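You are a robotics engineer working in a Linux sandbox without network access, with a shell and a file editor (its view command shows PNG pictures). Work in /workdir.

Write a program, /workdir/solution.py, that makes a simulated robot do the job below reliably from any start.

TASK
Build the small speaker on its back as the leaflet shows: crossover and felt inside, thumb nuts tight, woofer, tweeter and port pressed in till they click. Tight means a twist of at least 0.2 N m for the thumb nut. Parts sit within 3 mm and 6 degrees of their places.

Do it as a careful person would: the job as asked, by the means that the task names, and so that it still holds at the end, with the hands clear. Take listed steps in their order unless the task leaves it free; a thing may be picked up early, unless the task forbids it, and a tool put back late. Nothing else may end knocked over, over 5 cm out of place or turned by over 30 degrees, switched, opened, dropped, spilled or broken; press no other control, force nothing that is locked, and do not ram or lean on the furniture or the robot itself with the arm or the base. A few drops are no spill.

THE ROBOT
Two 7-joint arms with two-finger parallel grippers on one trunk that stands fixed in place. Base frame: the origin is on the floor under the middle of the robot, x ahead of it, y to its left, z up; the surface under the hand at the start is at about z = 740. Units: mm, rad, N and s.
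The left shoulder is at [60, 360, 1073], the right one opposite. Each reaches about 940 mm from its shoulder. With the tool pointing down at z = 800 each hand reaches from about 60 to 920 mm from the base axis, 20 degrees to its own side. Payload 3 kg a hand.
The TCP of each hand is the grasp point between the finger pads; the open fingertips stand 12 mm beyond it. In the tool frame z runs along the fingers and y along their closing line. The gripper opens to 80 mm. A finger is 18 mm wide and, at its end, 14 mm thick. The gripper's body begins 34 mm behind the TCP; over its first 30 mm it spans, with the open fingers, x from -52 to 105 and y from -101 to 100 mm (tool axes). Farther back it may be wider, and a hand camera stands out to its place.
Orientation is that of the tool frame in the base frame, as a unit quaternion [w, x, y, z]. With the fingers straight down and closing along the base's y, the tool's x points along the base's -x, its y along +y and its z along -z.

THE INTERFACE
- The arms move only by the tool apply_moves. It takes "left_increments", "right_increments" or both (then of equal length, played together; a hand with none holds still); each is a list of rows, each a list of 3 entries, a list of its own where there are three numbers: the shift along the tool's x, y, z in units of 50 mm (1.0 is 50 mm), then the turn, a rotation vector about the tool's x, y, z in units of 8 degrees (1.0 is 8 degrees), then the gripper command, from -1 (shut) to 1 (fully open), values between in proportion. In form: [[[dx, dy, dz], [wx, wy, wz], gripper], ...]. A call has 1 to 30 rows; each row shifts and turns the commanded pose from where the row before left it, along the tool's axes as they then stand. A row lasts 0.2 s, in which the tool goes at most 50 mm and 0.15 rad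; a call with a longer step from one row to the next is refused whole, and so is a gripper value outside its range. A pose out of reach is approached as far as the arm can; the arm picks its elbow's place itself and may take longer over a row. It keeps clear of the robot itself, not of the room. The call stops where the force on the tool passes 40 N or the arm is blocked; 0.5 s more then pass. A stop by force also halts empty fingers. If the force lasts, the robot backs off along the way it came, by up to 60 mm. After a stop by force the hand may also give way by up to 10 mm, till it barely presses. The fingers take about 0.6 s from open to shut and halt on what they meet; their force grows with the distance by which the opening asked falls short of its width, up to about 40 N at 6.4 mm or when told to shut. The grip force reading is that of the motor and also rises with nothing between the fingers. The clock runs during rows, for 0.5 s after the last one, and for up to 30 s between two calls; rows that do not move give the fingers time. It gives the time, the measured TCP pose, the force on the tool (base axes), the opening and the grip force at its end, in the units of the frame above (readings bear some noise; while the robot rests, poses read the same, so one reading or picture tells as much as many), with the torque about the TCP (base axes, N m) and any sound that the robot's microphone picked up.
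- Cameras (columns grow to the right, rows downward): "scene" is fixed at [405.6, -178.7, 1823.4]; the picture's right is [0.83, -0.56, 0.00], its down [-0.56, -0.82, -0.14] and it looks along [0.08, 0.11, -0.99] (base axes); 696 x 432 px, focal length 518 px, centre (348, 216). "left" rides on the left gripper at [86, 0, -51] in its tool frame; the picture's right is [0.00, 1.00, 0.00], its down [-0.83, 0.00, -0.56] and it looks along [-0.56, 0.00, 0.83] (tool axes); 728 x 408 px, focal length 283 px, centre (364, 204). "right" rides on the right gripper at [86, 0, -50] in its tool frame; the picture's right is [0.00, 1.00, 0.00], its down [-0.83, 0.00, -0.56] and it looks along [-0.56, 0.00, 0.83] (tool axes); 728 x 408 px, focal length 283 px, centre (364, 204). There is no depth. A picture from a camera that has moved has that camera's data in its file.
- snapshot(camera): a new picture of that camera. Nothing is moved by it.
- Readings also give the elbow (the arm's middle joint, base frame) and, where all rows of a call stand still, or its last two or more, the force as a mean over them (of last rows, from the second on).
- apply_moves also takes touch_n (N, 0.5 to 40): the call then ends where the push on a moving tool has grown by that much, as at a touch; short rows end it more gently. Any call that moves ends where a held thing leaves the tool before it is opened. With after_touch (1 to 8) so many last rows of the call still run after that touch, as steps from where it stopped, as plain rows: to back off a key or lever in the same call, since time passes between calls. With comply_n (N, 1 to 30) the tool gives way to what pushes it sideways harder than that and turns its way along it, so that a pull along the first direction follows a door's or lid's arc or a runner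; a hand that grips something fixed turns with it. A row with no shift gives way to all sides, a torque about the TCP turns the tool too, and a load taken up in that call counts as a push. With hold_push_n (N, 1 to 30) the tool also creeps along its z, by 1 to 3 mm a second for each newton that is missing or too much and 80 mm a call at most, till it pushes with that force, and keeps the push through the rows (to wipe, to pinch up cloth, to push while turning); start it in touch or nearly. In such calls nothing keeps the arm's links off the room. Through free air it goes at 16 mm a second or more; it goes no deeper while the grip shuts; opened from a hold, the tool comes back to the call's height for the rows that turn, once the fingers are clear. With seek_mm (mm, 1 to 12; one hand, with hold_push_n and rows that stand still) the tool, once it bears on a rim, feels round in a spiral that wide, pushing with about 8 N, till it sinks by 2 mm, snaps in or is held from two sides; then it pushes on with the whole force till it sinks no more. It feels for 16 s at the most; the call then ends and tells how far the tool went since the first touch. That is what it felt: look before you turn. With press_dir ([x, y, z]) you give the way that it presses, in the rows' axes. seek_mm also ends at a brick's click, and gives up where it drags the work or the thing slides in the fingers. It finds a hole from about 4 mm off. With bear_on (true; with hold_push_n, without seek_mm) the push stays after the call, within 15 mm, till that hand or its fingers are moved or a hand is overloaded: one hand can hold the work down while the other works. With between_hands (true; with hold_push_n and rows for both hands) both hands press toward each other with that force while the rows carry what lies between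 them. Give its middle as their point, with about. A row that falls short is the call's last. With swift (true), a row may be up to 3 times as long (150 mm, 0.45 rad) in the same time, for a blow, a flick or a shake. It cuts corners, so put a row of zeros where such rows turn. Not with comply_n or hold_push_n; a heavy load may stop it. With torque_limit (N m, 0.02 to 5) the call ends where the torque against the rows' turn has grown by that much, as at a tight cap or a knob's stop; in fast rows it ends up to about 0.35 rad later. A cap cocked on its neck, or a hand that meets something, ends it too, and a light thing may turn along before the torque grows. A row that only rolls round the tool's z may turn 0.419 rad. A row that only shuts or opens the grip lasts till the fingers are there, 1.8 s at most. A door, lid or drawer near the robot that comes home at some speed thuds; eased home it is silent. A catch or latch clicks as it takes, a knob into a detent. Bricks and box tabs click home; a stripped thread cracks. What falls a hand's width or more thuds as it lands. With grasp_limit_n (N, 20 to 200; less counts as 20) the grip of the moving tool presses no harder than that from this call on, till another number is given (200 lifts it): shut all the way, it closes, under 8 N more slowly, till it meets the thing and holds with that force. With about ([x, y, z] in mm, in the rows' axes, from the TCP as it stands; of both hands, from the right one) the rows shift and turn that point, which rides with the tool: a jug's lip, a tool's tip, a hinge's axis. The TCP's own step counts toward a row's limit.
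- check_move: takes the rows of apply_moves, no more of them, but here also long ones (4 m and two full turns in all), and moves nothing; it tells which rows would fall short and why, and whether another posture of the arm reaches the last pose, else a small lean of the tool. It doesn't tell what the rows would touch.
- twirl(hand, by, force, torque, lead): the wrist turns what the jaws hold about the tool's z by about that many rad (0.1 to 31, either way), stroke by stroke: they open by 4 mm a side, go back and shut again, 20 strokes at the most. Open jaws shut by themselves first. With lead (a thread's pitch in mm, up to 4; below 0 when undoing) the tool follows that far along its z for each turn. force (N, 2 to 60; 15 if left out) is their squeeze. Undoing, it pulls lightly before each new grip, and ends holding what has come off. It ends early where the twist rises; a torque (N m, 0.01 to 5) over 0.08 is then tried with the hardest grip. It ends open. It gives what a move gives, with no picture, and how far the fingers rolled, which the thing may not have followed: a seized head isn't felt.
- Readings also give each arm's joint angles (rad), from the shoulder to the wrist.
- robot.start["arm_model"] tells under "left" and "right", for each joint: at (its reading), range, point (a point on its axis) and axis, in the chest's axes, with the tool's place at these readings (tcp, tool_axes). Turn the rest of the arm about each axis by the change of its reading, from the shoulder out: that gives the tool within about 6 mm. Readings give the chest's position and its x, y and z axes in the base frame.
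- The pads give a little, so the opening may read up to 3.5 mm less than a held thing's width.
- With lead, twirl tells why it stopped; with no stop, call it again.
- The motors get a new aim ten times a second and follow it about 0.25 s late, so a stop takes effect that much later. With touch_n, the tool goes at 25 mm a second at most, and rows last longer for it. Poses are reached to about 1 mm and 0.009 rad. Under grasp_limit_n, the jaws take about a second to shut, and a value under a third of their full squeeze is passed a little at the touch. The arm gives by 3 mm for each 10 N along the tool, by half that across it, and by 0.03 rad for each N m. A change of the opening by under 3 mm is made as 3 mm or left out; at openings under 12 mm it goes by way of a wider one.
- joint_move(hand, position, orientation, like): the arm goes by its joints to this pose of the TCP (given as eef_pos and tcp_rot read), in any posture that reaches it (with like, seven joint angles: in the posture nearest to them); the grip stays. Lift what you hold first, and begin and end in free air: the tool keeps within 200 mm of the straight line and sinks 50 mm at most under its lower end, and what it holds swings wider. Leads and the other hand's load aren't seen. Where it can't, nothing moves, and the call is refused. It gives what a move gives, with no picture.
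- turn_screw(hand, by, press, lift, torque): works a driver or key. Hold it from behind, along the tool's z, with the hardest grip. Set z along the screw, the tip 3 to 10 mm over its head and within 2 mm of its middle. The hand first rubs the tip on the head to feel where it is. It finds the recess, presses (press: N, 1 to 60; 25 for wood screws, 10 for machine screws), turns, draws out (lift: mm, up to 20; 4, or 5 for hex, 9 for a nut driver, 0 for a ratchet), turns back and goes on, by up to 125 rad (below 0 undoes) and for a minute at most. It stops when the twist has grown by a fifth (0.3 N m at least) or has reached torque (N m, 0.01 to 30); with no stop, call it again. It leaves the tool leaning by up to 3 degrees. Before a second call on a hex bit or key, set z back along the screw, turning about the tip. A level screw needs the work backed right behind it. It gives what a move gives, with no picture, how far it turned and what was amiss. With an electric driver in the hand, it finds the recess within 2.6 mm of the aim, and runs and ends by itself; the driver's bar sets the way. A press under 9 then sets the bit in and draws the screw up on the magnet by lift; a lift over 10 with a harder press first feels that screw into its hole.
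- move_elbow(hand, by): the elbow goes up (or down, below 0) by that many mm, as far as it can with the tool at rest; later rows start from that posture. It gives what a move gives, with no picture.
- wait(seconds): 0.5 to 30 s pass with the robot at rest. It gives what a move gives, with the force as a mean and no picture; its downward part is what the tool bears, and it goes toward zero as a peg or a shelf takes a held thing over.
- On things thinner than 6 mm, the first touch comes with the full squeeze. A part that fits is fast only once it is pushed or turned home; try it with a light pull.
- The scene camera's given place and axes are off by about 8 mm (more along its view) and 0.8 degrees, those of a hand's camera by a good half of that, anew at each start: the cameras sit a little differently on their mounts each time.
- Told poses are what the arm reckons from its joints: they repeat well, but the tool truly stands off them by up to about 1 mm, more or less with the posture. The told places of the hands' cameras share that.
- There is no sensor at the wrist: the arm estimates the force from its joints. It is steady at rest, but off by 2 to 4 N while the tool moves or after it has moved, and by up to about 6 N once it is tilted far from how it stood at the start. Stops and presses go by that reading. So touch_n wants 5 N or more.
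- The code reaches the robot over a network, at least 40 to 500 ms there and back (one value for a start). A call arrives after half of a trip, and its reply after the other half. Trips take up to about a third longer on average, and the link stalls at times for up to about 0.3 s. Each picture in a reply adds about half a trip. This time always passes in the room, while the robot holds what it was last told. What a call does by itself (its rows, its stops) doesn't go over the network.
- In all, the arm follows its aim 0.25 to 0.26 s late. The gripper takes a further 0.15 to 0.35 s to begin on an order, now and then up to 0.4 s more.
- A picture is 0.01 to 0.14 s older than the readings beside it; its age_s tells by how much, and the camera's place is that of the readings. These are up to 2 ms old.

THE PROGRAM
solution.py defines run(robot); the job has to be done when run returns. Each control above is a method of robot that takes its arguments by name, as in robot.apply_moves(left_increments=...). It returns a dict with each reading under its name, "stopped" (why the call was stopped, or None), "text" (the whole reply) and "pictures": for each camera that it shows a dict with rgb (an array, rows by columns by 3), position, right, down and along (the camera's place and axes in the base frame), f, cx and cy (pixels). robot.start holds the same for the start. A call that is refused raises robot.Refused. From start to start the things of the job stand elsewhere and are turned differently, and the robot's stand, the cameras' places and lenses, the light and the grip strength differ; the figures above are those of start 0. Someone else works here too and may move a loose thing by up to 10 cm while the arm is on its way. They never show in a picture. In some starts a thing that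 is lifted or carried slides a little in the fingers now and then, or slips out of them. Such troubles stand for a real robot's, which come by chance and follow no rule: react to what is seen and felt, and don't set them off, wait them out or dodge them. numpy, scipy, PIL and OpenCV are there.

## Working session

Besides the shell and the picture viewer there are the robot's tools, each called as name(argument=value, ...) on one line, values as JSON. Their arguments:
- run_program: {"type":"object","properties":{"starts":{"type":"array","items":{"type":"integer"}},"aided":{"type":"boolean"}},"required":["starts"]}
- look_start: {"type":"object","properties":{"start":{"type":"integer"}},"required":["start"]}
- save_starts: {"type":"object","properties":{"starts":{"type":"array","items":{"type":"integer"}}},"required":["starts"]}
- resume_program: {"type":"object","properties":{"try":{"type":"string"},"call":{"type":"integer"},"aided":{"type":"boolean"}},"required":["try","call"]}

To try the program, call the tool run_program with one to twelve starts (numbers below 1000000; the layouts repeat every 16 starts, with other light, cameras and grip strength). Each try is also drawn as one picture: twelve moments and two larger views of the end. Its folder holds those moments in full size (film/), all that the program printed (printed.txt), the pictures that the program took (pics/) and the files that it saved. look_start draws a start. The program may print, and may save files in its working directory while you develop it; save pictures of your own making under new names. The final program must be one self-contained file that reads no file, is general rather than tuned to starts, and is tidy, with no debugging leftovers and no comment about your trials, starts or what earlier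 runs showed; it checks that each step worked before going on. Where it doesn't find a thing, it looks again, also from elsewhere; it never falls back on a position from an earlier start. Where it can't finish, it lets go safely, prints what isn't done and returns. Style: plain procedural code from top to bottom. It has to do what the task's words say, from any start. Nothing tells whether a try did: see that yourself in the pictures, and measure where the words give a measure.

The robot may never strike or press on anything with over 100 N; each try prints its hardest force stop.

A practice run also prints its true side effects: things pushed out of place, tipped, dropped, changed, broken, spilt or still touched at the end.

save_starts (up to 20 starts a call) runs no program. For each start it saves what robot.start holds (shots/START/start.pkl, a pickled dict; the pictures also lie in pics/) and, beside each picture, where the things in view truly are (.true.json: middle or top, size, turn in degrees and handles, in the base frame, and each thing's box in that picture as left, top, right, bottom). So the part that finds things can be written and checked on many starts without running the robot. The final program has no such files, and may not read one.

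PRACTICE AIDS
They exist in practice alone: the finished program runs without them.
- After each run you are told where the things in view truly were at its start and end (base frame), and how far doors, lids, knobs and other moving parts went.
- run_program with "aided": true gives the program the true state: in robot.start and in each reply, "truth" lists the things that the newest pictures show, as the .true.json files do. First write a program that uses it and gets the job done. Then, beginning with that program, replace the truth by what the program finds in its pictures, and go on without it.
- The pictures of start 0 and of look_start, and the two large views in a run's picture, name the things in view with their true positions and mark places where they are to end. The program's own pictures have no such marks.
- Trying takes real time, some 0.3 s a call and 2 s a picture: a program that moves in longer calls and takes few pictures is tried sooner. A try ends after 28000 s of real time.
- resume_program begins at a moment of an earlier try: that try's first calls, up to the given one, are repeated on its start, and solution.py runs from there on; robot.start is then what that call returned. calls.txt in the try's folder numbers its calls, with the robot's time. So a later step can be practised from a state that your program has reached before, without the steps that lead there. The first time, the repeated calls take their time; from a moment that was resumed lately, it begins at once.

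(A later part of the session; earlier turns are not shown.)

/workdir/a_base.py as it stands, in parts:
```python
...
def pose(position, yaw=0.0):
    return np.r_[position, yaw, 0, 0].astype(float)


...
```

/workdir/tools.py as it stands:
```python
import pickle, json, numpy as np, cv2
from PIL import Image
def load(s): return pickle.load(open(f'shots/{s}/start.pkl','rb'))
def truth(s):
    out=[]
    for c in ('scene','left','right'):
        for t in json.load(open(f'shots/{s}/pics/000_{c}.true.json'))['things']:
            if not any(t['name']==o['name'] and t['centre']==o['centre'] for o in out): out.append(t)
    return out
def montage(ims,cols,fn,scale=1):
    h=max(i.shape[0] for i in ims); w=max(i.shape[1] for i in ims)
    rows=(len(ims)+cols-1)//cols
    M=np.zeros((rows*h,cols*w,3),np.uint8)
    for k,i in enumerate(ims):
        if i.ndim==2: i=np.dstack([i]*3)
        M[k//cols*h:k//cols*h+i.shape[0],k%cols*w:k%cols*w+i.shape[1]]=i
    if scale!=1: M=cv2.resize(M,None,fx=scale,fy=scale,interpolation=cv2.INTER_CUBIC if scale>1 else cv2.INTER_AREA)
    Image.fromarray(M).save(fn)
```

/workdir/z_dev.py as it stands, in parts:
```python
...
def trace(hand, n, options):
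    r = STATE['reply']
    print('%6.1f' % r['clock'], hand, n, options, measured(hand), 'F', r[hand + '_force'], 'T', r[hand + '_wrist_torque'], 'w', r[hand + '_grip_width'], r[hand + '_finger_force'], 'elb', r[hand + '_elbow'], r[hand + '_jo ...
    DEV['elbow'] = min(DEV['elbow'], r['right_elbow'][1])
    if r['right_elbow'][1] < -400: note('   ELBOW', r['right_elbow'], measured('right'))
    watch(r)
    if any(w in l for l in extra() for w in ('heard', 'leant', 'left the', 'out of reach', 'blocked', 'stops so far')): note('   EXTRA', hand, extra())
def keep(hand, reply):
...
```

```bash
cd /workdir && cat d_work.py
```

```text
# ---------------------------------------------------------------- looking over the table

def loose_counts():
    wanted = {'baffle': 1, 'woofer': 1, 'crossover': 1, 'felt': 1, 'port': 1, 'tweeter': 1, 'nut': 4}
    return [name for name, count in wanted.items() for _ in range(count - FITTED.count(name))]


def take_stock(views):
    """Finds all things anew, the large ones first; returns the names of those that it didn't find."""
    views = [dict(v, open=v['open'].copy()) for v in views]
    table = 280, 1000, -620, 300
    found, missing = [], []

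    def enter(name, x):
        found.append(dict(name=name, x=x))
        for view in views:
            hide(view, corners(name, x))

    for name, area in (('leaflet', (700, 1080, -380, 130)), ('leaflet', (700, 1080, 280, 680)), ('rack', (480, 920, 80, 480))):
        x, score = search(name, views, area, TABLE, np.arange(-102, -77, 3), 4)
        if score > 0.4:
            enter(name, search(name, views, around(x, 6), TABLE, x[3] + np.arange(-2, 3), 1.5)[0])
    closed = 'baffle' in FITTED
    x, score = search('baffle' if closed else 'cabinet', views, table, TABLE + 78 * closed,
                      named('cabinet')[0]['x'][3] + np.arange(-60, 61, 4) if FITTED else np.arange(-180, 180, 5), 4)
    note('stock cabinet', x, score)  #dev
    if score < 0.4:
        return ['cabinet']
    enter('cabinet', at_height(x, TABLE))
    for name in loose_counts():
        step = {'baffle': 4, 'crossover': 3, 'felt': 3}.get(name, 2)
        x, score = search(name, views, table, TABLE + 22 * (name == 'baffle'), np.arange(0, PERIOD.get(name, 1), 6), step)
        note('stock', name, x, '%.2f' % score, off_truth(name, x))  #dev
        if score > 0.42:
            enter(name, x)
        else:
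            missing.append(name)
    THINGS[:] = found + named('rest')
    return missing


def survey():
    """Looks over the whole table, and from further places while something is missing."""
    tours = [{'left': [(400, 130, 0), (720, 130, 0)], 'right': [(410, -320, 0), (400, -60, 0), (720, -60, 0), (720, -320, 0)]},
             {'left': [(330, 150, 0), (620, 90, -90)], 'right': [(340, -200, 0), (560, -240, 90), (760, -200, 80), (700, -330, -90)]}]
    views = []
    for tour in tours:
        for hand, stops in tour.items():
            park(other(hand))
            rise(hand)
            GAP[hand] = 80
            move(hand, at_height(AT[hand], 1040))
            pictures = []
            for x, y, yaw in stops:
                travel(hand, pose([x, y, 1040], yaw))
                pictures.append(snap(hand))
            if hand not in MOUNT:
                calibrate(hand, pictures)
                learn_tone(hand, [as_view(hand, p, 80) for p in pictures])
            views += [add_tints(hand, as_view(hand, p, 80)) for p in pictures]
        missing = take_stock(views)
        if not missing:
            break
    need('cabinet' not in missing, 'the cabinet was not found')


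def locate_speaker(view, within):
    cabinet = named('cabinet')[0]
    closed = 'baffle' in FITTED
    x = find('baffle' if closed else 'cabinet', view, cabinet['x'] + [0, 0, 78 * closed, 0], within)
    need(x is not None, 'the cabinet is not where it was')
    cabinet['x'] = at_height(x, TABLE)
    return cabinet['x']


# ---------------------------------------------------------------- picking up and putting down

def hover(hand, q):
    """Brings the hand over a pose, high enough to pass everything on the way."""
    park(other(hand))
    rise(hand)
    field = distance_field(big_things(), np.array([650, -100]), 480)
    for z in np.arange(900 + 1.5 * max(np.hypot(*q[4:]), np.hypot(*AT[hand][4:])), 1100, 20):
        if clearance(field, np.linspace(at_height(AT[hand], z), at_height(q, z), 15), 80).min() > 15:
            break
    travel(hand, at_height(AT[hand], max(z, AT[hand][2])), at_height(q, max(z, q[2])))
    note('hover', hand, q, 'err', measured(hand) - AT[hand], 'elbow', reading(hand, 'elbow'))  #dev


def descend(hand, z, slack=3):
    need(lower(hand, z) < z + slack, f'the {hand} hand met something on its way down')


def carried(q, before, after):
    """The hand's pose q, moved as a thing moved from before to after."""
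    spin = turn([0, 0, after[3] - before[3]])
    return np.r_[after[:3] + spin @ (q[:3] - before[:3]), q[3] + after[3] - before[3], spin[:2, :2] @ q[4:]]


def in_hand(name, view, offset):
    """Measures a part's pose in the upright right hand, starting from a guess."""
    hand = np.r_[view['tcp'], AT['right'][3]]
    x, match = fit(name, view, np.r_[place(hand, offset[:3]), hand[3] + offset[3]])
    note('in hand', name, x, 'match %.2f' % match, 'err', off_truth(name, x))  #dev
    return np.r_[(x[:3] - hand[:3]) @ turn([0, 0, hand[3]]), x[3] - hand[3]], match


def pick(thing, hand, q):
    """Looks at a part from close by, corrects the grasp q and shuts the fingers on it."""
    name = thing['name']
    GAP[hand] = GRIPS[name][2]
    hover(hand, q)
    descend(hand, q[2] + (75 if name == 'baffle' else 30))
    x = find(name, look(hand), thing['x'])
    need(x is not None and apart(x, thing['x']) < 12, f'the {name} is not where it was')
    q, thing['x'] = carried(q, thing['x'], x), x
    move(hand, at_height(q, AT[hand][2]))
    descend(hand, q[2], slack=3 + np.hypot(*q[4:]) / 8)
    STATE['held'] = dict(thing=thing, hand=hand, grasp=at_height(q, AT[hand][2]))
    width = grip(hand, 0)
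    note('picked', name, hand, q, 'err', measured(hand) - q, 'width', width, reading(hand, 'force'))  #dev
    need(width > GRIPS[name][3] - 4, f'the fingers missed the {name}')


def holding():
    held = STATE.get('held')
    return bool(held) and reading(held['hand'], 'grip_width') > 8


def let_go(hand, gap):
    STATE['held'] = None
    grip(hand, gap)
    rise(hand)


def put_down(keep_free=()):
    """Sets the part in hand on a free spot of the table, or the baffle back on its rest."""
    thing, hand, grasp = (STATE['held'][key] for key in ('thing', 'hand', 'grasp'))
    name = thing['name']
    rise(hand)
    q, x = grasp, thing['x']
    if name != 'baffle':
        q, x = free_spot(hand, grasp, x, GRIPS[name][2], without(thing, THINGS) + list(keep_free))
    hover(hand, q)
    z = lower(hand, q[2], touch=6)
    note('put down', name, q, 'z', z, reading(hand, 'force'))  #dev
    need(z < q[2] + 15, f'the {name} met something on its way down')
    thing['x'] = x
    let_go(hand, GRIPS[name][2])


def relocate(thing, keep_free=()):
    """Moves a part to where the right hand can take it upright, after any small part that hinders that."""
    grasp = any_grasp(thing, THINGS)
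    if grasp[3] < 6:
        freer = any_grasp(thing, big_things())
        for part in without(thing, small_parts()):
            room = clearance(distance_field([part], thing['x'], 240), freer[2][None], GRIPS[thing['name']][2])[0]
            if freer[3] > grasp[3] + 2 and room < 6:
                pick(part, *any_grasp(part, THINGS)[1:3])
                put_down(keep_free)
        grasp = any_grasp(thing, THINGS)
    note('relocate', thing['name'], thing['x'], grasp)  #dev
    need(grasp[0] > -45, f"no hand can get at the {thing['name']}")
    pick(thing, *grasp[1:3])
    put_down(keep_free)


def handiest(hand, poses):
    """Of some poses, the one that strains the arm least."""
    poses = np.array(poses)
    return poses[strain(hand, poses).argmin()]


def place_cabinet():
    """Pulls the cabinet nearer by its end wall, where it is out of reach or shuts a part in."""
    cabinet = named('cabinet')[0]
    goal, in_way = cabinet_goal()
    note('cabinet goal', goal - cabinet['x'], [t['name'] for t in in_way])  #dev
    if apart(goal, cabinet['x']) < 1:
        return
    for thing in in_way:
        relocate(thing, sweep(cabinet, goal))
    before = cabinet['x']
    wall = min(place(before, [(0, 94, 74), (0, -94, 74)]), key=lambda point: point[0])
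    q = handiest('right', [pose(wall, before[3] + half) for half in range(-540, 541, 180)])
    GAP['right'] = 40
    hover('right', at_height(q, 960))
    x = locate_speaker(look('right'), 24)
    q = carried(q, before, x)
    move('right', at_height(q, 900))
    descend('right', q[2])
    need(4 < grip('right', 0) < 14, "the fingers missed the cabinet's wall")
    move('right', q + np.r_[goal[:2] - x[:2], 0, 0, 0, 0], step=8)
    cabinet['x'] = np.r_[goal[:3], x[3]]
    let_go('right', 40)
    move('right', at_height(AT['right'], 960))
    need(apart(locate_speaker(look('right'), 24), goal) < 12, 'the cabinet did not follow')


def baffle_grasp(baffle):
    """The fingers go into the woofer's and the tweeter's hole, the way round that also suits the cabinet."""
    x, cabinet = baffle['x'], named('cabinet')[0]['x']
    options = []
    for half in (0, 180):
        q = pose(place(x, (0, 11.4, GRIPS['baffle'][0])), wrap(x[3] + half))
        options.append((strain('right', q) + strain('right', pose(place(cabinet, (0, 11.4, 84)), wrap(cabinet[3] + half))), q))
    return min(options, key=lambda option: option[0])[1]


def fetch(name):
    """Takes a part upright with the right hand; returns its pose in the hand."""
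    need(named(name), f'the {name} was not found')
    thing = max(named(name), key=lambda t: fitting_grasp(t, THINGS)[0])
    if name != 'baffle' and fitting_grasp(thing, THINGS)[0] < 4:
        relocate(thing)
    pick(thing, 'right', baffle_grasp(thing) if name == 'baffle' else fitting_grasp(thing, THINGS)[2])
    if name == 'baffle' and not named('rest'):
        THINGS.append(dict(name='rest', x=at_height(thing['x'], TABLE)))
    view, q = look('right'), AT['right']
    offset, match = in_hand(name, view, np.r_[(thing['x'][:3] - view['tcp']) @ turn([0, 0, q[3]]), thing['x'][3] - q[3]])
    need(match > 0.25, f'the {name} sits badly in the fingers')
    rise('right')
    return offset


# ---------------------------------------------------------------- fitting the parts

def over_seat(name, seat, offset):
    """The right hand's pose that puts the part in hand on a seat."""
    x = named('cabinet')[0]['x']
    if name == 'nut':
        yaws = [stroke_ends(place(x, seat))[0]]
    elif name in PERIOD:
        yaws = x[3] - offset[3] + np.arange(-1080, 1081, PERIOD[name])
    else:
        yaws = x[3] + np.arange(-630, 631, 180)
    return handiest('right', [pose(place(x, seat) - turn([0, 0, yaw]) @ offset[:3], yaw) for yaw in yaws])


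def look_past(name, offset):
    """A picture with the part in hand masked out, and that part's pose in the hand."""
    view = look('right')
    now, match = in_hand(name, view, offset)
    note('  offset', offset, now - offset)  #dev
    need(match > 0.25 and apart(now, offset) < 2 and abs(now[3] - offset[3]) < 3, f'the {name} slid in the fingers')
    hand = np.r_[view['tcp'], AT['right'][3]]
    hide(view, corners(name, np.r_[place(hand, now[:3]), hand[3] + now[3]]))
    return view, now


def bring(name, seat):
    """Fetches a part and holds it just over the speaker, above its seat; returns the hand's height for the seat."""
    offset = fetch(name)
    q = over_seat(name, seat, offset)
    back = turn([0, 0, q[3]]) @ [30 if name == 'baffle' else -20, 0, 0]
    hover('right', pose(named('cabinet')[0]['x'][:3] + back + [0, 0, 250], q[3]))
    locate_speaker(look_past(name, offset)[0], 110)
    q = over_seat(name, seat, offset)
    need(strain('right', q) < 60, 'the speaker is out of reach')
    hover('right', q)
    descend('right', TABLE + 112 - offset[2])
    view, offset = look_past(name, offset)
    locate_speaker(view, 12)
    q = over_seat(name, seat, offset)
    move('right', at_height(q, AT['right'][2]))
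    return q[2]


def set_in(z, slack):
    """Lowers the part in hand to height z, feeling for the way in if it lands on a rim."""
    reached = lower('right', z - 4, touch=6)
    note('set in', z, reached - z, reading('right', 'force'), report())  #dev
    if reached > z + slack:
        stay('right', 3, hold_push_n=8, seek_mm=4)
        AT['right'] = measured('right')
        note('  seek', AT['right'], AT['right'][2] - z, STATE['reply']['stopped'], report())  #dev
    need(holding() and AT['right'][2] < z + slack, 'the part did not go into its place')


def count_as_fitted(name):
    FITTED.append(name)
    THINGS[:] = without(STATE['held']['thing'], THINGS)
    STATE['held'] = None


def confirm(name, seat):
    """Looks whether a part sits on its seat."""
    x = named('cabinet')[0]['x']
    move('right', at_height(AT['right'], 950))
    view = look('right')
    x = locate_speaker(view, 24)
    wanted = np.r_[place(x, seat), x[3]]
    found = find(name, view, wanted)
    note('CONFIRM', name, None if found is None else found - wanted, report())  #dev
    return found is not None and apart(found, wanted) < 3 and abs(found[3] - wanted[3]) < 6


def fit_crossover():
    set_in(bring('crossover', SEATS['crossover']), slack=3.5)
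    count_as_fitted('crossover')
    let_go('right', 40)
    confirm('crossover', SEATS['crossover'])


def fit_felt():
    """The fingers can only open while their thick part is over the rim, so the felt sinks the last bit by itself."""
    bring('felt', SEATS['felt'])
    descend('right', TABLE + 62)
    count_as_fitted('felt')
    let_go('right', 59)
    confirm('felt', SEATS['felt'])


def fit_baffle():
    set_in(bring('baffle', SEATS['baffle']), slack=2.5)
    count_as_fitted('baffle')
    let_go('right', 78)
    confirm('baffle', SEATS['baffle'])


def stroke_ends(point):
    """The yaws between which the right hand can roll over a point, whole eighths of a turn apart like the nut's flats."""
    high = min(100, 240 + point[1] / 2)
    return high, high - 45 * min(4, (high - bearing('right', point) + 105) // 45)


def set_nut(stud):
    set_in(bring('nut', (*stud, 93)), slack=3)
    count_as_fitted('nut')
    let_go('right', 36)


def tighten(stud, low):
    """Turns on in small steps, at most to the yaw low. The nut is tight when the twist is high,
    or when the whole speaker begins to turn along, which takes twice the twist that is asked for."""
    cabinet = named('cabinet')[0]
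    yaws, twists = [], [0, 0]
    grip('right', 0)
    while AT['right'][3] > low + 4:
        need(not roll('right', AT['right'][3] - 5, 5), 'the hand could not roll')
        TURNED[stud] += 5
        twists.append(reading('right', 'wrist_torque')[2])
        view = look('right')
        hide(view, corners('nut', np.r_[view['tcp'][:2], TABLE + 87, 0]))
        x, match = fit('baffle', view, cabinet['x'] + [0, 0, 78, 0], (12, 8, 5, 3, 2))
        if match > 0.3:
            cabinet['x'] = at_height(x, TABLE)
            yaws.append(x[3])
        swivel = max(yaws[-4:]) - yaws[-1] if yaws else 0
        note('  tighten', TURNED[stud], 'T %.2f swivel %.1f match %.2f' % (twists[-1], swivel, match), 'w', reading('right', 'grip_width'), place(x, (*stud, 0))[:2] - view['tcp'][:2], nut_truth())  #dev
        if swivel > 6 or swivel > 1.8 and max(twists[-4:]) > 0.22 or np.mean(twists[-3:]) > 0.45:
            return True
    return False


def screw_nut(stud):
    """Runs a nut down its six turns of thread stroke by stroke, and tightens it."""
    cabinet = named('cabinet')[0]
    high, low = stroke_ends(place(cabinet['x'], (*stud, 0)))
    GAP['right'] = 36
    hover('right', pose(place(cabinet['x'], (*stud, 150)), high))
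    view = look('right')
    foot = 93 - min(TURNED.setdefault(stud, 0) / 360, 6)
    nut = find('nut', view, np.r_[place(locate_speaker(view, 24), (*stud, foot)), 0], 6)
    need(nut is not None, 'the nut is not on its stud')
    centre = pose(at_height(nut[:3], TABLE + 88 + GRIPS['nut'][0]), high)
    move('right', at_height(centre, AT['right'][2]))
    descend('right', centre[2])
    note('screw', centre, high, low, nut_truth())  #dev
    while True:
        need(grip('right', 19) > GRIPS['nut'][3] - 3, 'the fingers missed the nut')
        stroke = min(high - low, 5.875 * 360 - TURNED[stud])
        stopped = stroke <= 0 or roll('right', high - stroke, 24, torque_limit=0.35)
        TURNED[stud] += high - AT['right'][3]
        note('stroke', int(TURNED[stud]), stopped, reading('right', 'wrist_torque'), reading('right', 'force'), reading('right', 'grip_width'), nut_truth())  #dev
        if stopped and tighten(stud, low):
            break
        grip('right', 36)
        need(not roll('right', high, 24), 'the hand could not roll back')
        need(TURNED[stud] < 9 * 360, 'the nut does not seat')
        if stopped:
            move('right', centre)
    let_go('right', 36)


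def press_home():
    """Pushes down harder and harder until the part clicks."""
    for push in (20, 26, 32):
        stay('right', 8, hold_push_n=push)
        AT['right'] = measured('right')
        note('press', push, AT['right'], reading('right', 'force'), extra(), report())  #dev
        if any(line.startswith('heard') and ('snap' in line or 'click' in line) for line in STATE['reply']['text'].split('\n')):
            return True
    return False


def fit_driver(name):
    set_in(bring(name, SEATS[name]), slack=4)
    need(press_home(), f'the {name} did not click')
    count_as_fitted(name)
    let_go('right', GRIPS[name][2])
    confirm(name, SEATS[name])


# ---------------------------------------------------------------- the job

def free_hands():
    """Sets down whatever is held, opens the fingers and takes both hands up."""
    if holding():
        put_down()
    STATE['held'] = None
    for hand in SHOULDER:
        if AT[hand][2] < 880 and GAP[hand] < reading(hand, 'grip_width') > 4:
            grip(hand, min(80, reading(hand, 'grip_width') + 12))
        rise(hand)


def attempt(title, step, *details):
    """Does a step; after any trouble it looks over the table and tries again."""
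    for again in range(6):
        if again > DEV['tries'] - 1: break  #dev
        try:
            if again or not THINGS:
                free_hands()
                survey()
            note('STEP', title)  #dev
            step(*details)
            return True
        except (RuntimeError, STATE['robot'].Refused) as trouble:
            print(f'{title}: {trouble}')
            note('TROUBLE', title, trouble, report())  #dev
    return False


def run(robot):
    STATE.update(robot=robot, reply=robot.start, held=None)
    for hand in SHOULDER:
        AT[hand], GAP[hand] = measured(hand), 80
    steps = [('cabinet within reach', place_cabinet), ('crossover', fit_crossover), ('felt', fit_felt), ('baffle', fit_baffle)]
    for i, stud in enumerate(STUDS):
        steps += [(f'thumb nut {i + 1} on its stud', set_nut, stud), (f'thumb nut {i + 1} tight', screw_nut, stud)]
    steps += [(name, fit_driver, name) for name in ('port', 'woofer', 'tweeter')]
    steps = dev_steps(steps)  #dev
    while steps and attempt(*steps[0]):
        steps.pop(0)
    try:
        free_hands()
        for hand in SHOULDER:
            park(hand)
    except (RuntimeError, robot.Refused) as trouble:
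        print(f'clearing the hands: {trouble}')
    print('Not done: ' + ', '.join(step[0] for step in steps) if steps else 'The speaker is built.')
    dump()  #dev
```

```bash
cd /workdir && for s in 37 39; do echo == $s; grep -v -E "^ *[0-9.]+ +(pic|stock|hover|tighten|stroke)" runs/026_start$s/log.txt | cut -c1-230 | head -90; done
```

```text
== 37
  28.6 STEP cabinet within reach
  28.6 cabinet goal [0. 0. 0. 0.] []
  28.6 STEP crossover
  55.4 find crossover [487.9  18.  740.   60.5] from guess [ 0.9 -1.   0.   0.5] score 0.74 match 0.74 err [-0.1  0.   0.  -0.5] tilt 0
  59.8 in hand crossover [488.1  18.3 740.   60.2] match 0.55 err [ 0.1  0.3  0.  -0.8] tilt 0
  61.5    MOVED crossover board [488.  18. 754.] -> [510.   8. 754.] yaw -119.0 -119.0 tilt 0 hands [ 429.7  380.2 1049.7] [487.4  17.9 856.1]
  61.5    EXTRA right ['stopped in row 5 (right hand): the held thing left the tool; the commanded pose is now the measured one']
  61.5 TROUBLE crossover a move of the right hand ended early: stopped in row 5 (right hand): the held thing left the tool; the commanded pose is now the measured one 
  89.8 STEP crossover
 107.1 find crossover [510.4   8.  740.   60.5] from guess [-0.6  1.   0.   0.5] score 1.00 match 0.85 err [ 0.4  0.   0.  -0.5] tilt 0
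 112.0 in hand crossover [511.    8.9 740.   60.4] match 0.78 err [ 0.   0.9  0.  -0.6] tilt 0
 117.5    MOVED crossover board [510.   8. 885.] -> [ 688. -123.  770.] yaw -119.0 -96.0 tilt 12 hands [ 429.9  379.7 1049.8] [ 652.2 -114.6  990.5]
 117.5    EXTRA right ['heard: thud', 'stopped in row 7 (right hand): the held thing left the tool; the commanded pose is now the measured one']
 117.5 TROUBLE crossover a move of the right hand ended early: stopped in row 7 (right hand): the held thing left the tool; the commanded pose is now the measured one 
 139.1    ELBOW [-39.9, -401.1, 1381.1] [ 410.1 -320.2 1039.4    0.     0.2   -0.2]
 174.4    ELBOW [-72.0, -409.8, 1367.9] [ 339.7 -200.2 1039.3    0.     0.2   -0.3]
 187.7 STEP crossover
 187.7 TROUBLE crossover the crossover was not found 
 251.0    ELBOW [-71.3, -410.1, 1367.9] [ 340.3 -199.7 1040.     0.     0.2   -0.1]
 265.8 STEP crossover
 265.8 TROUBLE crossover the crossover was not found 
== 39
  30.0 STEP cabinet within reach
  30.0 cabinet goal [0. 0. 0. 0.] []
  30.0 STEP crossover
  59.6 find crossover [437.4 -50.3 740.   79.4] from guess [-1.6 -0.3  0.   1.4] score 0.68 match 0.71 err [ 0.4 -0.3  0.  -0.6] tilt 0
  64.0 in hand crossover [436.3 -50.7 740.   79.6] match 0.55 err [ 0.3 -0.7  0.  -0.4] tilt 0
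  69.9    SLID crossover board [ 1.  -1.7  0.6 -0.4  0. ] tilt 0.0 at [671.5 -83.6 990.7  99.7   0.3   0. ]
  69.9 in hand crossover [671.3 -84.7 960.2 100. ] match 0.70 err [-0.7 -0.7  0.2 -0. ] tilt 0
  69.9   offset [ -0.3   0.  -30.5   0.2] [ 0.1 -0.   0.  -0. ]
  69.9 find cabinet [667.2 -63.3 740.  -81.7] from guess [-0.8  0.7  0.  -1.7] score 0.67 match 0.90 err [ 0.1 -1.5  0.   0.3] tilt 0
  73.5    SLID crossover board [-1.5  1.2 -1.   0.4  0. ] tilt 0.0 at [713.  -55.8 900.7  98.3   0.2  -0.1]
  74.9 in hand crossover [712.  -56.9 852.7  98.4] match 0.39 err [ 0.  -0.9  0.7 -0.6] tilt 0
  74.9   offset [ -0.3   0.  -30.5   0.2] [-0.  -0.2  0.   0.1]
  74.9 find cabinet [667.2 -62.6 740.  -81.5] from guess [0.  0.7 0.  0.2] score 0.80 match 0.89 err [ 0.2 -0.8  0.   0.5] tilt 0
  81.7 set in 786.4846452005959 -0.3846452005958554 [1.0, 0.2, 1.2] 
  85.7 find cabinet [668.4 -62.7 740.  -81.5] from guess [ 1.2 -0.1  0.   0.1] score 0.91 match 0.80 err [ 0.3 -0.8  0.  -0.5] tilt 0
  85.7 find crossover [713.9 -55.9 756.  -81.4] from guess [0.  0.  0.  0.1] score 0.14 match 0.81 err [ 0.9 -0.9  0.  -0.4] tilt 0
  85.7 CONFIRM crossover [0.  0.  0.  0.1] 
  85.7 STEP felt
  85.7 relocate felt [916. 184. 740.  72.] (np.float64(-10.294318031215946), 'left', array([ 888.7,  188.8,  764.7, -192.3,   53.5,   -1. ]), np.float64(1.8650000095367432))
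 111.0 find felt [917.8 184.5 740.   71.9] from guess [ 1.8  0.5  0.  -0.1] score 1.11 match 0.95 err [-0.2 -0.5  0.  -0.1] tilt 0
 114.1    MOVED transformer module [703. 305. 775.] -> [706. 306. 776.] yaw -90.0 -90.0 tilt 6 hands [895.6 184.6 787.1] [ 440.8 -320.9 1040.2]
 114.1    EXTRA left ['the left forearm leant on something, up to 45 N', 'hardest press of base, trunk or arm so far: 43 N', 'stops so far: 1', 'stopped in row 6 (left hand): the arm was blocked (forearm on something outside); the
 114.1 TROUBLE felt the left hand met something on its way down 
 116.7    MOVED transformer module [706. 306. 776.] -> [703. 305. 775.] yaw -90.0 -90.0 tilt 0 hands [896.7 186.4 979.1] [ 440.9 -320.6 1040.4]
 116.7    EXTRA left ['the left forearm leant on something, up to 12 N', 'hardest press of base, trunk or arm so far: 43 N', 'stops so far: 1']
 117.7    EXTRA left ['hardest press of base, trunk or arm so far: 43 N', 'stops so far: 1']
 124.3    EXTRA left ['hardest press of base, trunk or arm so far: 43 N', 'stops so far: 1']
 125.2    EXTRA left ['hardest press of base, trunk or arm so far: 43 N', 'stops so far: 1']
 126.2    EXTRA left ['hardest press of base, trunk or arm so far: 43 N', 'stops so far: 1']
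 128.6    EXTRA left ['hardest press of base, trunk or arm so far: 43 N', 'stops so far: 1']
 129.8    EXTRA left ['hardest press of base, trunk or arm so far: 43 N', 'stops so far: 1']
 133.0    EXTRA left ['hardest press of base, trunk or arm so far: 43 N', 'stops so far: 1']
 134.1    EXTRA left ['hardest press of base, trunk or arm so far: 43 N', 'stops so far: 1']
 135.3    EXTRA right ['hardest press of base, trunk or arm so far: 43 N', 'stops so far: 1']
 136.1    EXTRA right ['hardest press of base, trunk or arm so far: 43 N', 'stops so far: 1']
 139.1    EXTRA right ['hardest press of base, trunk or arm so far: 43 N', 'stops so far: 1']
 140.1    EXTRA right ['hardest press of base, trunk or arm so far: 43 N', 'stops so far: 1']
 143.3    EXTRA right ['hardest press of base, trunk or arm so far: 43 N', 'stops so far: 1']
 146.2    EXTRA right ['hardest press of base, trunk or arm so far: 43 N', 'stops so far: 1']
 146.2 STEP felt
 146.2 relocate felt [916. 184. 740.  72.] (np.float64(-10.294318031215946), 'left', array([ 888.7,  188.8,  764.7, -192.3,   53.5,   -1. ]), np.float64(1.8650000095367432))
 158.9    EXTRA right ['hardest press of base, trunk or arm so far: 43 N', 'stops so far: 1']
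 165.9    EXTRA left ['hardest press of base, trunk or arm so far: 43 N', 'stops so far: 1']
 167.1    EXTRA left ['hardest press of base, trunk or arm so far: 43 N', 'stops so far: 1']
 168.5    EXTRA left ['hardest press of base, trunk or arm so far: 43 N', 'stops so far: 1']
 175.1    EXTRA left ['hardest press of base, trunk or arm so far: 43 N', 'stops so far: 1']
 177.3    EXTRA left ['hardest press of base, trunk or arm so far: 43 N', 'stops so far: 1']
 177.3 find felt [917.6 184.6 740.   71.9] from guess [ 1.6  0.6  0.  -0.1] score 1.11 match 0.92 err [-0.4 -0.4  0.  -0.1] tilt 0
 178.7    EXTRA left ['hardest press of base, trunk or arm so far: 43 N', 'stops so far: 1']
 180.5    EXTRA left ['the left forearm leant on something, up to 44 N', 'hardest press of base, trunk or arm so far: 43 N', 'stops so far: 2', 'stopped in row 6 (left hand): the arm was blocked (forearm on something outside); the
 180.5 TROUBLE felt the left hand met something on its way down 
 183.2    EXTRA left ['the left forearm leant on something, up to 13 N', 'hardest press of base, trunk or arm so far: 43 N', 'stops so far: 2']
 184.2    EXTRA left ['hardest press of base, trunk or arm so far: 43 N', 'stops so far: 2']
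 191.0    EXTRA left ['hardest press of base, trunk or arm so far: 43 N', 'stops so far: 2']
 191.8    EXTRA left ['hardest press of base, trunk or arm so far: 43 N', 'stops so far: 2']
 192.8    EXTRA left ['hardest press of base, trunk or arm so far: 43 N', 'stops so far: 2']
 195.2    EXTRA left ['hardest press of base, trunk or arm so far: 43 N', 'stops so far: 2']
 196.2    EXTRA left ['hardest press of base, trunk or arm so far: 43 N', 'stops so far: 2']
 199.3    EXTRA left ['hardest press of base, trunk or arm so far: 43 N', 'stops so far: 2']
 200.4    EXTRA left ['hardest press of base, trunk or arm so far: 43 N', 'stops so far: 2']
 202.0    EXTRA right ['hardest press of base, trunk or arm so far: 43 N', 'stops so far: 2']
 202.8    EXTRA right ['hardest press of base, trunk or arm so far: 43 N', 'stops so far: 2']
 205.7    EXTRA right ['hardest press of base, trunk or arm so far: 43 N', 'stops so far: 2']
 206.9    EXTRA right ['hardest press of base, trunk or arm so far: 43 N', 'stops so far: 2']
 210.0    EXTRA right ['hardest press of base, trunk or arm so far: 43 N', 'stops so far: 2']
 213.0    EXTRA right ['hardest press of base, trunk or arm so far: 43 N', 'stops so far: 2']
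 213.0 STEP felt
 213.0 relocate felt [916. 184. 740.  72.] (np.float64(-15.04463468343241), 'left', array([ 891.4,  189.6,  766.4, -195.3,   36. ,    1.5]), np.float64(-1.3650000095367432))
 225.8    EXTRA right ['hardest press of base, trunk or arm so far: 43 N', 'stops so far: 2']
 233.5    EXTRA left ['hardest press of base, trunk or arm so far: 43 N', 'stops so far: 2']
 234.4    EXTRA left ['hardest press of base, trunk or arm so far: 43 N', 'stops so far: 2']
 241.0    EXTRA left ['hardest press of base, trunk or arm so far: 43 N', 'stops so far: 2']
 242.0    EXTRA left ['hardest press of base, trunk or arm so far: 43 N', 'stops so far: 2']
 242.0 find felt [918.2 184.5 740.   72. ] from guess [2.2 0.5 0.  0. ] score 0.90 match 0.79 err [ 0.2 -0.5  0.   0. ] tilt 0
 243.4    EXTRA left ['hardest press of base, trunk or arm so far: 43 N', 'stops so far: 2']
 245.7    MOVED leaflet [934. 491. 873.] -> [938. 498. 873.] yaw -90.0 -89.0 tilt 0 hands [892.2 189.9 766.2] [ 441.1 -318.9 1040.2]
 245.7    EXTRA left ['hardest press of base, trunk or arm so far: 43 N', 'stops so far: 2', "stopped in row 6 (left hand): the force on the tool changed by as much as was asked; the commanded pose now lies on the row's line, as f
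 247.4    EXTRA left ['hardest press of base, trunk or arm so far: 43 N', 'stops so far: 2']
 250.0    EXTRA left ['hardest press of base, trunk or arm so far: 43 N', 'stops so far: 2']
 254.7    EXTRA left ['hardest press of base, trunk or arm so far: 43 N', 'stops so far: 2']
 257.1    EXTRA left ['hardest press of base, trunk or arm so far: 43 N', 'stops so far: 2']
 263.7    EXTRA left ['hardest press of base, trunk or arm so far: 43 N', 'stops so far: 2']
 265.9    EXTRA left ['hardest press of base, trunk or arm so far: 43 N', 'stops so far: 2']
 265.9 put down felt [ 420.9  -77.5  766.2 -165.3   30.4   19.3] z 765.9 [0.0, 0.4, 2.4]
 267.1    EXTRA left ['hardest press of base, trunk or arm so far: 43 N', 'stops so far: 2']
 269.7    EXTRA left ['hardest press of base, trunk or arm so far: 43 N', 'stops so far: 2']
 276.0    EXTRA left ['hardest press of base, trunk or arm so far: 43 N', 'stops so far: 2']
 281.7    EXTRA left ['hardest press of base, trunk or arm so far: 43 N', 'stops so far: 2']
 285.4    EXTRA right ['hardest press of base, trunk or arm so far: 43 N', 'stops so far: 2']
 291.0    EXTRA right ['hardest press of base, trunk or arm so far: 43 N', 'stops so far: 2']
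```

```bash
cd /workdir && cat lib.py tmp/q3.py; ls runs/026_start37 | head; ls runs/026_start37/film; nproc; free -g
```

```text
import os; os.environ['OMP_NUM_THREADS']='1'
import glob
for f in ('a_base','b_see','c_plan','d_work','z_dev'):
    if os.path.exists(f'/workdir/{f}.py'): exec(compile(open(f'/workdir/{f}.py').read(),f,'exec'))
from tools import montage
from PIL import Image
np.set_printoptions(precision=2, suppress=True, linewidth=170)
NAME={'speaker cabinet':'cabinet','crossover board':'crossover','felt block':'felt','baffle board':'baffle','woofer':'woofer','tweeter':'tweeter','port tube':'port','thumb nut':'nut'}
def tpose(t):
    x=np.r_[t['centre'][:2],t['foot_top_z'][0],t['yaw']].astype(float)
    if t['name']=='speaker cabinet': x[:3]=place(x,np.array([0,-6.,0]))
    return x
def get(s):
    run=glob.glob(f'runs/00[789]_start{s}')[0]
    K=pickle.load(open(run+'/keep.pkl','rb'));TT=K[-1]['truth'];K=[k for k in K[:-1] if k['hand']!='scene']
    for h in ('left','right'): MOUNT[h]=np.load(f'tmp/cal{s}{h}.npy')
    for k in K: k['cam']=as_view(k['hand'],k['pic'],80)
    for h in ('left','right'): learn_tone(h,[k['cam'] for k in K if k['hand']==h and k['name']=='survey'])
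    for k in K: add_tints(k['hand'],k['cam'])
    return K,[(NAME[t['name']],tpose(t)) for t in TT if t['name'] in NAME],TT
COL=dict(yellow=(255,220,0),red=(255,0,0),green=(0,255,0),grey=(60,90,255),white=(255,255,255),brown=(150,80,30))
def paint(c): return np.clip(sum(c[k][...,None]*np.array(v) for k,v in COL.items()),0,255).astype(np.uint8)
def note(*a): pass
def off_truth(*a): return None
import json
def load_pic(path):
    p=json.load(open(path.replace('.png','.json'))); p['rgb']=np.array(Image.open(path).convert('RGB')); return p
def use_run(run):
    D=pickle.load(open(run+'/keep.pkl','rb')); MOUNT.update(D['mount']); TONE.update(D['tone']); return D['keep']
def pics_of(run): return sorted([f for f in glob.glob(run+'/pics/*.png') if not os.path.basename(f).startswith('000')],key=lambda f:int(os.path.basename(f).split('_')[0]))
def overlay(view,items,scale=1):
    im=cv2.resize(np.clip(view['image'],0,255).astype(np.uint8),None,fx=scale,fy=scale,interpolation=cv2.INTER_CUBIC)
    for name,x in items:
        for u in project(view,place(x,outline(name,x,view)[0])): cv2.circle(im,tuple(((u+.5)*scale).astype(int)),1,(255,0,255),-1)
    return im
exec(open('lib.py').read())
import sys
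def view_of(run,i,K):
    k=K[i]; f=pics_of(run)[i]; return add_tints(k['hand'],as_view(k['hand'],load_pic(f),k['gap'])),k
ims=[]
for run,t,name in (('runs/024_start39',63.8,'crossover'),('runs/024_start39',129.5,'crossover'),('runs/024_start46',845.4,'port'),('runs/024_start44',187.9,'baffle')):
    K=use_run(run); i=[j for j,k in enumerate(K) if abs(k['clock']-t)<.2][-1]
    v,k=view_of(run,i,K)
    T=[(NAME[t['name']],tpose(t)) for t in k['truth'] if NAME.get(t['name']) in (name,'cabinet')]
    print(T,[t['tilt'] for t in k['truth'] if NAME.get(t['name'])==name])
    ims.append(overlay(v,T))
Image.fromarray(np.vstack([np.hstack(ims[:2]),np.hstack(ims[2:])])).save('tmp/a.png')
calls.txt
film
film.png
keep.pkl
log.txt
pics
printed.txt
solution.py
trace.txt
00_0s.png
01_17s.png
02_50s.png
03_61s.png
04_79s.png
05_108s.png
06_129s.png
07_158s.png
08_188s.png
09_214s.png
10_251s.png
11_280s.png
2
               total        used        free      shared  buff/cache   available
Mem:               3           0           3           0           0           3
Swap:              0           0           0
```

```bash
cd /workdir && sed -i "s/if any(w in l for l in extra() for w in ('heard', 'leant', 'left the', 'out of reach', 'blocked', 'stops so far'))/if any(w in l for l in extra() for w in ('heard', 'leant', 'left the', 'out of reach', 'blocked'))/" z_dev.py; cat > tmp/L.sh <<'E'
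#!/bin/bash
# tmp/L.sh run [pattern]
grep -E "${2:-STEP|TROUBLE|MOVED|SLID|leant|thud|left the|ELBOW|CONFIRM}" $1/log.txt | sed -e 's/; the commanded pose.*//' -e "s/'hardest press[^']*', //" -e "s/'stops so far[^']*'//" | cut -c1-${3:-200}
E
chmod +x tmp/L.sh; for s in 32 33 35 36 37 39 41 44; do echo == $s; tmp/L.sh runs/026_start$s "TROUBLE|MOVED (cross|felt|baffle|port|woofer|tweeter)|SLID|left the" 170 | grep -v "EXTRA" | head -24; done
```

```text
== 32
  63.8 TROUBLE crossover a move of the left hand ended early: stopped in row 5 (left hand): the held thing left the tool
 111.4    MOVED crossover board [607.  66. 754.] -> [563.  21. 754.] yaw 87.0 88.0 tilt 0 hands [606.5  67.4 795.2] [ 441.  -319.3 1040.5]
 111.4 TROUBLE crossover the crossover is not where it was 
 206.5    MOVED crossover board [520.  95. 883.] -> [553.  36. 754.] yaw 118.0 113.0 tilt 0 hands [ 430.1  379.7 1050.2] [561.9  -5.9 949.9]
 206.5 TROUBLE crossover a move of the right hand ended early: stopped in row 5 (right hand): the held thing left the tool
 264.8    SLID crossover board [ 1.7  1.   0.1 -0.6  0. ] tilt 0.0 at [ 616.1 -107.4  991.4   89.6    0.2   -0. ]
 353.3    SLID felt block [-1.4 -1.4 -0.5 -0.6  0. ] tilt 0.0 at [571.7 -90.7 878.2   0.2   0.   -0.2]
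 390.1 TROUBLE baffle the cabinet is not where it was 
 401.1    SLID baffle board [ 0.4  0.1  1.9 -0.2  0. ] tilt 0.0 at [ 724.  -261.3  768.7   78.3    0.     0. ]
 508.2    SLID thumb nut [-0.3  1.3 -0.2 -7.9  2. ] tilt 2.0 at [ 697.8 -135.4  854.2   99.8    0.    -0.2]
 649.8    SLID thumb nut [-0.7 -0.8  0.2 -9.   0. ] tilt 0.0 at [ 565.8 -257.3  900.6   29.9    0.2    0.2]
1396.9 TROUBLE thumb nut 3 tight the nut does not seat 
1479.5 TROUBLE thumb nut 3 tight the nut does not seat 
1560.1 TROUBLE thumb nut 3 tight the nut does not seat 
1638.9 TROUBLE thumb nut 3 tight the nut does not seat 
== 33
 160.9 TROUBLE baffle the baffle is not where it was 
 248.3    SLID baffle board [-0.3 -0.5 -2.6 -0.4  0. ] tilt 0.0 at [ 735.6 -216.1  821.8  -90.6    0.1    0.1]
 853.9    MOVED felt block [ 679. -210.  765.] -> [ 678. -202.  765.] yaw -98.0 -102.0 tilt 0 hands [ 430.1  379.9 1050.2] [ 811.  -182.3  842.1]
 853.9    MOVED baffle board [ 722. -217.  822.] -> [ 720. -211.  822.] yaw -99.0 -102.0 tilt 0 hands [ 430.1  379.9 1050.2] [ 811.  -182.3  842.1]
 855.2    MOVED felt block [ 678. -202.  765.] -> [ 676. -193.  765.] yaw -102.0 -106.0 tilt 0 hands [ 430.   379.9 1050.3] [ 810.6 -181.9  842.1]
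 855.2    MOVED baffle board [ 720. -211.  822.] -> [ 718. -205.  822.] yaw -102.0 -106.0 tilt 0 hands [ 430.   379.9 1050.3] [ 810.6 -181.9  842.1]
 858.1    MOVED crossover board [ 761. -215.  770.] -> [ 758. -209.  770.] yaw -108.0 -113.0 tilt 0 hands [ 430.   379.9 1050.2] [ 810.7 -181.   842.2]
 858.1    MOVED felt block [ 676. -187.  765.] -> [ 676. -175.  765.] yaw -108.0 -113.0 tilt 0 hands [ 430.   379.9 1050.2] [ 810.7 -181.   842.2]
 858.1    MOVED baffle board [ 717. -201.  822.] -> [ 716. -192.  822.] yaw -109.0 -113.0 tilt 0 hands [ 430.   379.9 1050.2] [ 810.7 -181.   842.2]
 861.9    MOVED felt block [ 677. -167.  765.] -> [ 678. -157.  765.] yaw -117.0 -121.0 tilt 0 hands [ 430.   379.9 1050.3] [ 810.5 -181.5  842.1]
 861.9    MOVED baffle board [ 715. -186.  822.] -> [ 715. -179.  822.] yaw -117.0 -121.0 tilt 0 hands [ 430.   379.9 1050.3] [ 810.5 -181.5  842.1]
 880.1    MOVED felt block [ 680. -151.  765.] -> [ 682. -141.  765.] yaw -124.0 -128.0 tilt 0 hands [ 430.1  379.9 1050.3] [ 810.9 -181.9  842. ]
 880.1    MOVED baffle board [ 716. -175.  822.] -> [ 716. -168.  822.] yaw -125.0 -129.0 tilt 0 hands [ 430.1  379.9 1050.3] [ 810.9 -181.9  842. ]
 881.4    MOVED felt block [ 682. -141.  765.] -> [ 686. -132.  765.] yaw -128.0 -133.0 tilt 0 hands [ 430.1  379.9 1050.2] [ 810.5 -182.   842.1]
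 881.4    MOVED baffle board [ 716. -168.  822.] -> [ 718. -161.  822.] yaw -129.0 -133.0 tilt 0 hands [ 430.1  379.9 1050.2] [ 810.5 -182.   842.1]
 882.7    MOVED felt block [ 686. -132.  765.] -> [ 690. -121.  765.] yaw -133.0 -138.0 tilt 0 hands [ 430.1  379.9 1050.2] [ 810.7 -181.5  842.1]
 882.7    MOVED baffle board [ 718. -161.  822.] -> [ 720. -153.  822.] yaw -133.0 -138.0 tilt 0 hands [ 430.1  379.9 1050.2] [ 810.7 -181.5  842.1]
 884.0    MOVED felt block [ 690. -121.  765.] -> [ 694. -113.  765.] yaw -138.0 -141.0 tilt 0 hands [ 430.1  379.9 1050.3] [ 810.3 -181.5  842.1]
 884.0    MOVED baffle board [ 720. -153.  822.] -> [ 722. -147.  822.] yaw -138.0 -142.0 tilt 0 hands [ 430.1  379.9 1050.3] [ 810.3 -181.5  842.1]
 884.0    MOVED woofer [741. -36. 759.] -> [747. -32. 759.] yaw 60.0 59.0 tilt 0 hands [ 430.1  379.9 1050.3] [ 810.3 -181.5  842.1]
 885.2    MOVED felt block [ 694. -113.  765.] -> [ 699. -106.  765.] yaw -141.0 -145.0 tilt 0 hands [ 430.   379.9 1050.3] [ 810.6 -182.3  842.1]
 885.2    MOVED woofer [747. -32. 759.] -> [756. -26. 759.] yaw 59.0 61.0 tilt 0 hands [ 430.   379.9 1050.3] [ 810.6 -182.3  842.1]
 886.5    MOVED felt block [ 700. -106.  765.] -> [706. -98. 765.] yaw -146.0 -150.0 tilt 0 hands [ 430.1  379.9 1050.3] [ 810.7 -181.8  842.1]
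 886.5    MOVED baffle board [ 724. -142.  822.] -> [ 728. -135.  822.] yaw -146.0 -150.0 tilt 0 hands [ 430.1  379.9 1050.3] [ 810.7 -181.8  842.1]
== 35
 156.7 TROUBLE crossover the crossover met something on its way down 
 268.3 TROUBLE felt the cabinet is not where it was 
 351.6 TROUBLE felt the cabinet is not where it was 
 378.6 TROUBLE felt the felt was not found 
 411.5 TROUBLE felt the felt was not found 
== 36
  95.4    MOVED crossover board [518.  99. 754.] -> [518.  81. 754.] yaw -85.0 -78.0 tilt 0 hands [ 430.   379.7 1049.9] [513.7  99.  901.9]
  95.4 TROUBLE crossover a move of the right hand ended early: stopped in row 7 (right hand): the held thing left the tool
 315.7 TROUBLE thumb nut 1 on its stud the nut is not where it was 
 378.9    SLID thumb nut [ -0.3  -0.2   0.7 -25.    1. ] tilt 1.0 at [ 636.  -107.8  991.4   99.8    0.1   -0.1]
 574.6    SLID thumb nut [  0.2  -0.3  -0.3 -11.9   0. ] tilt 0.0 at [549.8 -46.1 847.1 100.1   0.1  -0.1]
 919.5 TROUBLE thumb nut 4 on its stud a move of the right hand ended early: stopped in row 13 (right hand): the arm was blocked (forearm on something outside)
 921.0 TROUBLE thumb nut 4 on its stud a move of the right hand ended early: stopped in row 2 (right hand): the arm was blocked
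 929.8 TROUBLE thumb nut 4 on its stud the left elbow met something 
 947.6 TROUBLE thumb nut 4 on its stud a move of the right hand ended early: stopped in row 1 (right hand): the arm was blocked (forearm on something outside)
== 37
  61.5    MOVED crossover board [488.  18. 754.] -> [510.   8. 754.] yaw -119.0 -119.0 tilt 0 hands [ 429.7  380.2 1049.7] [487.4  17.9 856.1]
  61.5 TROUBLE crossover a move of the right hand ended early: stopped in row 5 (right hand): the held thing left the tool
 117.5    MOVED crossover board [510.   8. 885.] -> [ 688. -123.  770.] yaw -119.0 -96.0 tilt 12 hands [ 429.9  379.7 1049.8] [ 652.2 -114.6  990.5]
 117.5 TROUBLE crossover a move of the right hand ended early: stopped in row 7 (right hand): the held thing left the tool
 187.7 TROUBLE crossover the crossover was not found 
 265.8 TROUBLE crossover the crossover was not found 
== 39
  69.9    SLID crossover board [ 1.  -1.7  0.6 -0.4  0. ] tilt 0.0 at [671.5 -83.6 990.7  99.7   0.3   0. ]
  73.5    SLID crossover board [-1.5  1.2 -1.   0.4  0. ] tilt 0.0 at [713.  -55.8 900.7  98.3   0.2  -0.1]
 114.1 TROUBLE felt the left hand met something on its way down 
 180.5 TROUBLE felt the left hand met something on its way down 
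 300.5 TROUBLE felt the felt slid in the fingers 
 432.7 TROUBLE thumb nut 1 on its stud the nut is not where it was 
 484.2 TROUBLE thumb nut 1 on its stud a move of the right hand ended early: stopped in row 5 (right hand): the held thing left the tool
 542.1    SLID thumb nut [-1.3 -0.5  0.6  6.   0. ] tilt 0.0 at [667.2 -84.2 989.6  99.8   0.2  -0.1]
 602.9    MOVED crossover board [711. -52. 770.] -> [715. -57. 770.] yaw 99.0 97.0 tilt 0 hands [ 430.   379.9 1050.2] [757.4 -98.2 842.4]
 609.9    MOVED crossover board [714. -57. 770.] -> [711. -51. 770.] yaw 97.0 99.0 tilt 0 hands [ 430.   380.  1050.2] [756.6 -96.9 842.3]
 616.7    MOVED crossover board [711. -51. 770.] -> [716. -58. 770.] yaw 99.0 96.0 tilt 0 hands [ 430.   380.  1050.1] [757.9 -98.4 842. ]
 616.7    MOVED baffle board [666. -59. 822.] -> [670. -64. 823.] yaw -81.0 -84.0 tilt 0 hands [ 430.   380.  1050.1] [757.9 -98.4 842. ]
 624.0    MOVED crossover board [715. -58. 770.] -> [711. -49. 770.] yaw 96.0 99.0 tilt 0 hands [ 429.9  380.1 1050.1] [756.6 -97.2 842. ]
 624.0    MOVED felt block [625. -67. 765.] -> [621. -62. 765.] yaw 96.0 99.0 tilt 0 hands [ 429.9  380.1 1050.1] [756.6 -97.2 842. ]
 624.0    MOVED baffle board [669. -64. 822.] -> [665. -57. 823.] yaw -84.0 -81.0 tilt 0 hands [ 429.9  380.1 1050.1] [756.6 -97.2 842. ]
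 631.5    MOVED crossover board [711. -49. 770.] -> [716. -58. 770.] yaw 99.0 95.0 tilt 0 hands [ 430.   380.1 1050.1] [757.8 -98.5 842.3]
 631.5    MOVED felt block [620. -62. 765.] -> [625. -66. 765.] yaw 99.0 96.0 tilt 0 hands [ 430.   380.1 1050.1] [757.8 -98.5 842.3]
 631.5    MOVED baffle board [665. -57. 822.] -> [670. -64. 823.] yaw -81.0 -84.0 tilt 0 hands [ 430.   380.1 1050.1] [757.8 -98.5 842.3]
 639.5    MOVED crossover board [715. -58. 770.] -> [711. -50. 770.] yaw 95.0 98.0 tilt 0 hands [ 429.8  380.1 1050.2] [756.5 -96.6 842. ]
 639.5    MOVED baffle board [669. -64. 822.] -> [666. -57. 822.] yaw -85.0 -82.0 tilt 0 hands [ 429.8  380.1 1050.2] [756.5 -96.6 842. ]
 645.9    MOVED crossover board [711. -50. 770.] -> [717. -55. 770.] yaw 98.0 96.0 tilt 0 hands [ 429.9  380.1 1050.1] [756.9 -97.4 842.5]
 645.9    MOVED baffle board [666. -57. 822.] -> [671. -61. 822.] yaw -82.0 -84.0 tilt 0 hands [ 429.9  380.1 1050.1] [756.9 -97.4 842.5]
 710.9    SLID thumb nut [-2.  -0.  -0.3  2.   0. ] tilt 0.0 at [581.  -14.  847.4 100.   -0.    0.2]
1026.3 TROUBLE thumb nut 4 on its stud a move of the right hand ended early: stopped in row 4 (right hand): the held thing left the tool
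== 41
  55.5    MOVED crossover board [ 473. -139.  754.] -> [435. -49. 754.] yaw 80.0 76.0 tilt 0 hands [ 430.5  380.  1050.1] [ 472.4 -139.6  799.5]
  55.5 TROUBLE crossover the crossover is not where it was 
 193.9    MOVED felt block [550.  64. 885.] -> [576.  -8. 753.] yaw -129.0 -110.0 tilt 0 hands [ 430.   379.6 1049.9] [591.  -55.9 961.5]
 193.9 TROUBLE felt a move of the right hand ended early: stopped in row 6 (right hand): the held thing left the tool
 327.6 TROUBLE baffle the cabinet is not where it was 
1362.0    SLID port tube [ 0.5 -0.5  0.4  7.9  1. ] tilt 1.0 at [ 646.7 -101.3  901.4   -9.9    0.3    0.3]
1405.4    MOVED woofer [656.  79. 880.] -> [658.  77. 759.] yaw -74.0 -69.0 tilt 0 hands [654.8  79.8 836.2] [ 439.7 -320.1 1039.8]
1405.4 TROUBLE woofer the woofer met something on its way down 
1415.7    SLID woofer [-3.9 -1.4 11.8  5.1  0. ] tilt 0.0 at [655.1  80.8 790.4 -34.6  -0.   -0.1]
1499.2 TROUBLE tweeter the tweeter is not where it was 
1547.7 TROUBLE tweeter the tweeter is not where it was 
1598.8 TROUBLE tweeter the tweeter is not where it was 
1688.5 TROUBLE tweeter the tweeter is not where it was 
== 44
 111.5 TROUBLE felt the felt is not where it was 
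 162.9 TROUBLE felt the felt is not where it was 
 213.5 TROUBLE felt the felt is not where it was 
 420.2    SLID thumb nut [-0.3  0.4 -1.7 -2.7  0. ] tilt 0.0 at [ 742.3 -172.   846.8   99.8    0.2    0. ]
 741.6    SLID thumb nut [  45.7    5.1    0.1 -235.     0. ] tilt 0.0 at [ 577.8 -309.2  754.5    5.2   -0.1    0.1]
 741.6    SLID thumb nut [-45.7  -5.1  -0.1 235.    0. ] tilt 0.0 at [ 577.8 -309.2  754.5    5.2   -0.1    0.1]
 741.6    SLID thumb nut [  45.7    5.1    0.1 -235.     0. ] tilt 0.0 at [ 577.8 -309.2  754.5    5.2   -0.1    0.1]
 744.3    SLID thumb nut [-44.6  -5.3  -0.3 235.    0. ] tilt 0.0 at [ 577.9 -308.9  900.3    5.2   -0.2    0.1]
 932.9    SLID thumb nut [ 0.5  0.2 -0.5  9.4 -1. ] tilt 0.0 at [ 570.9 -177.   847.3   95.7    0.6    0. ]
```

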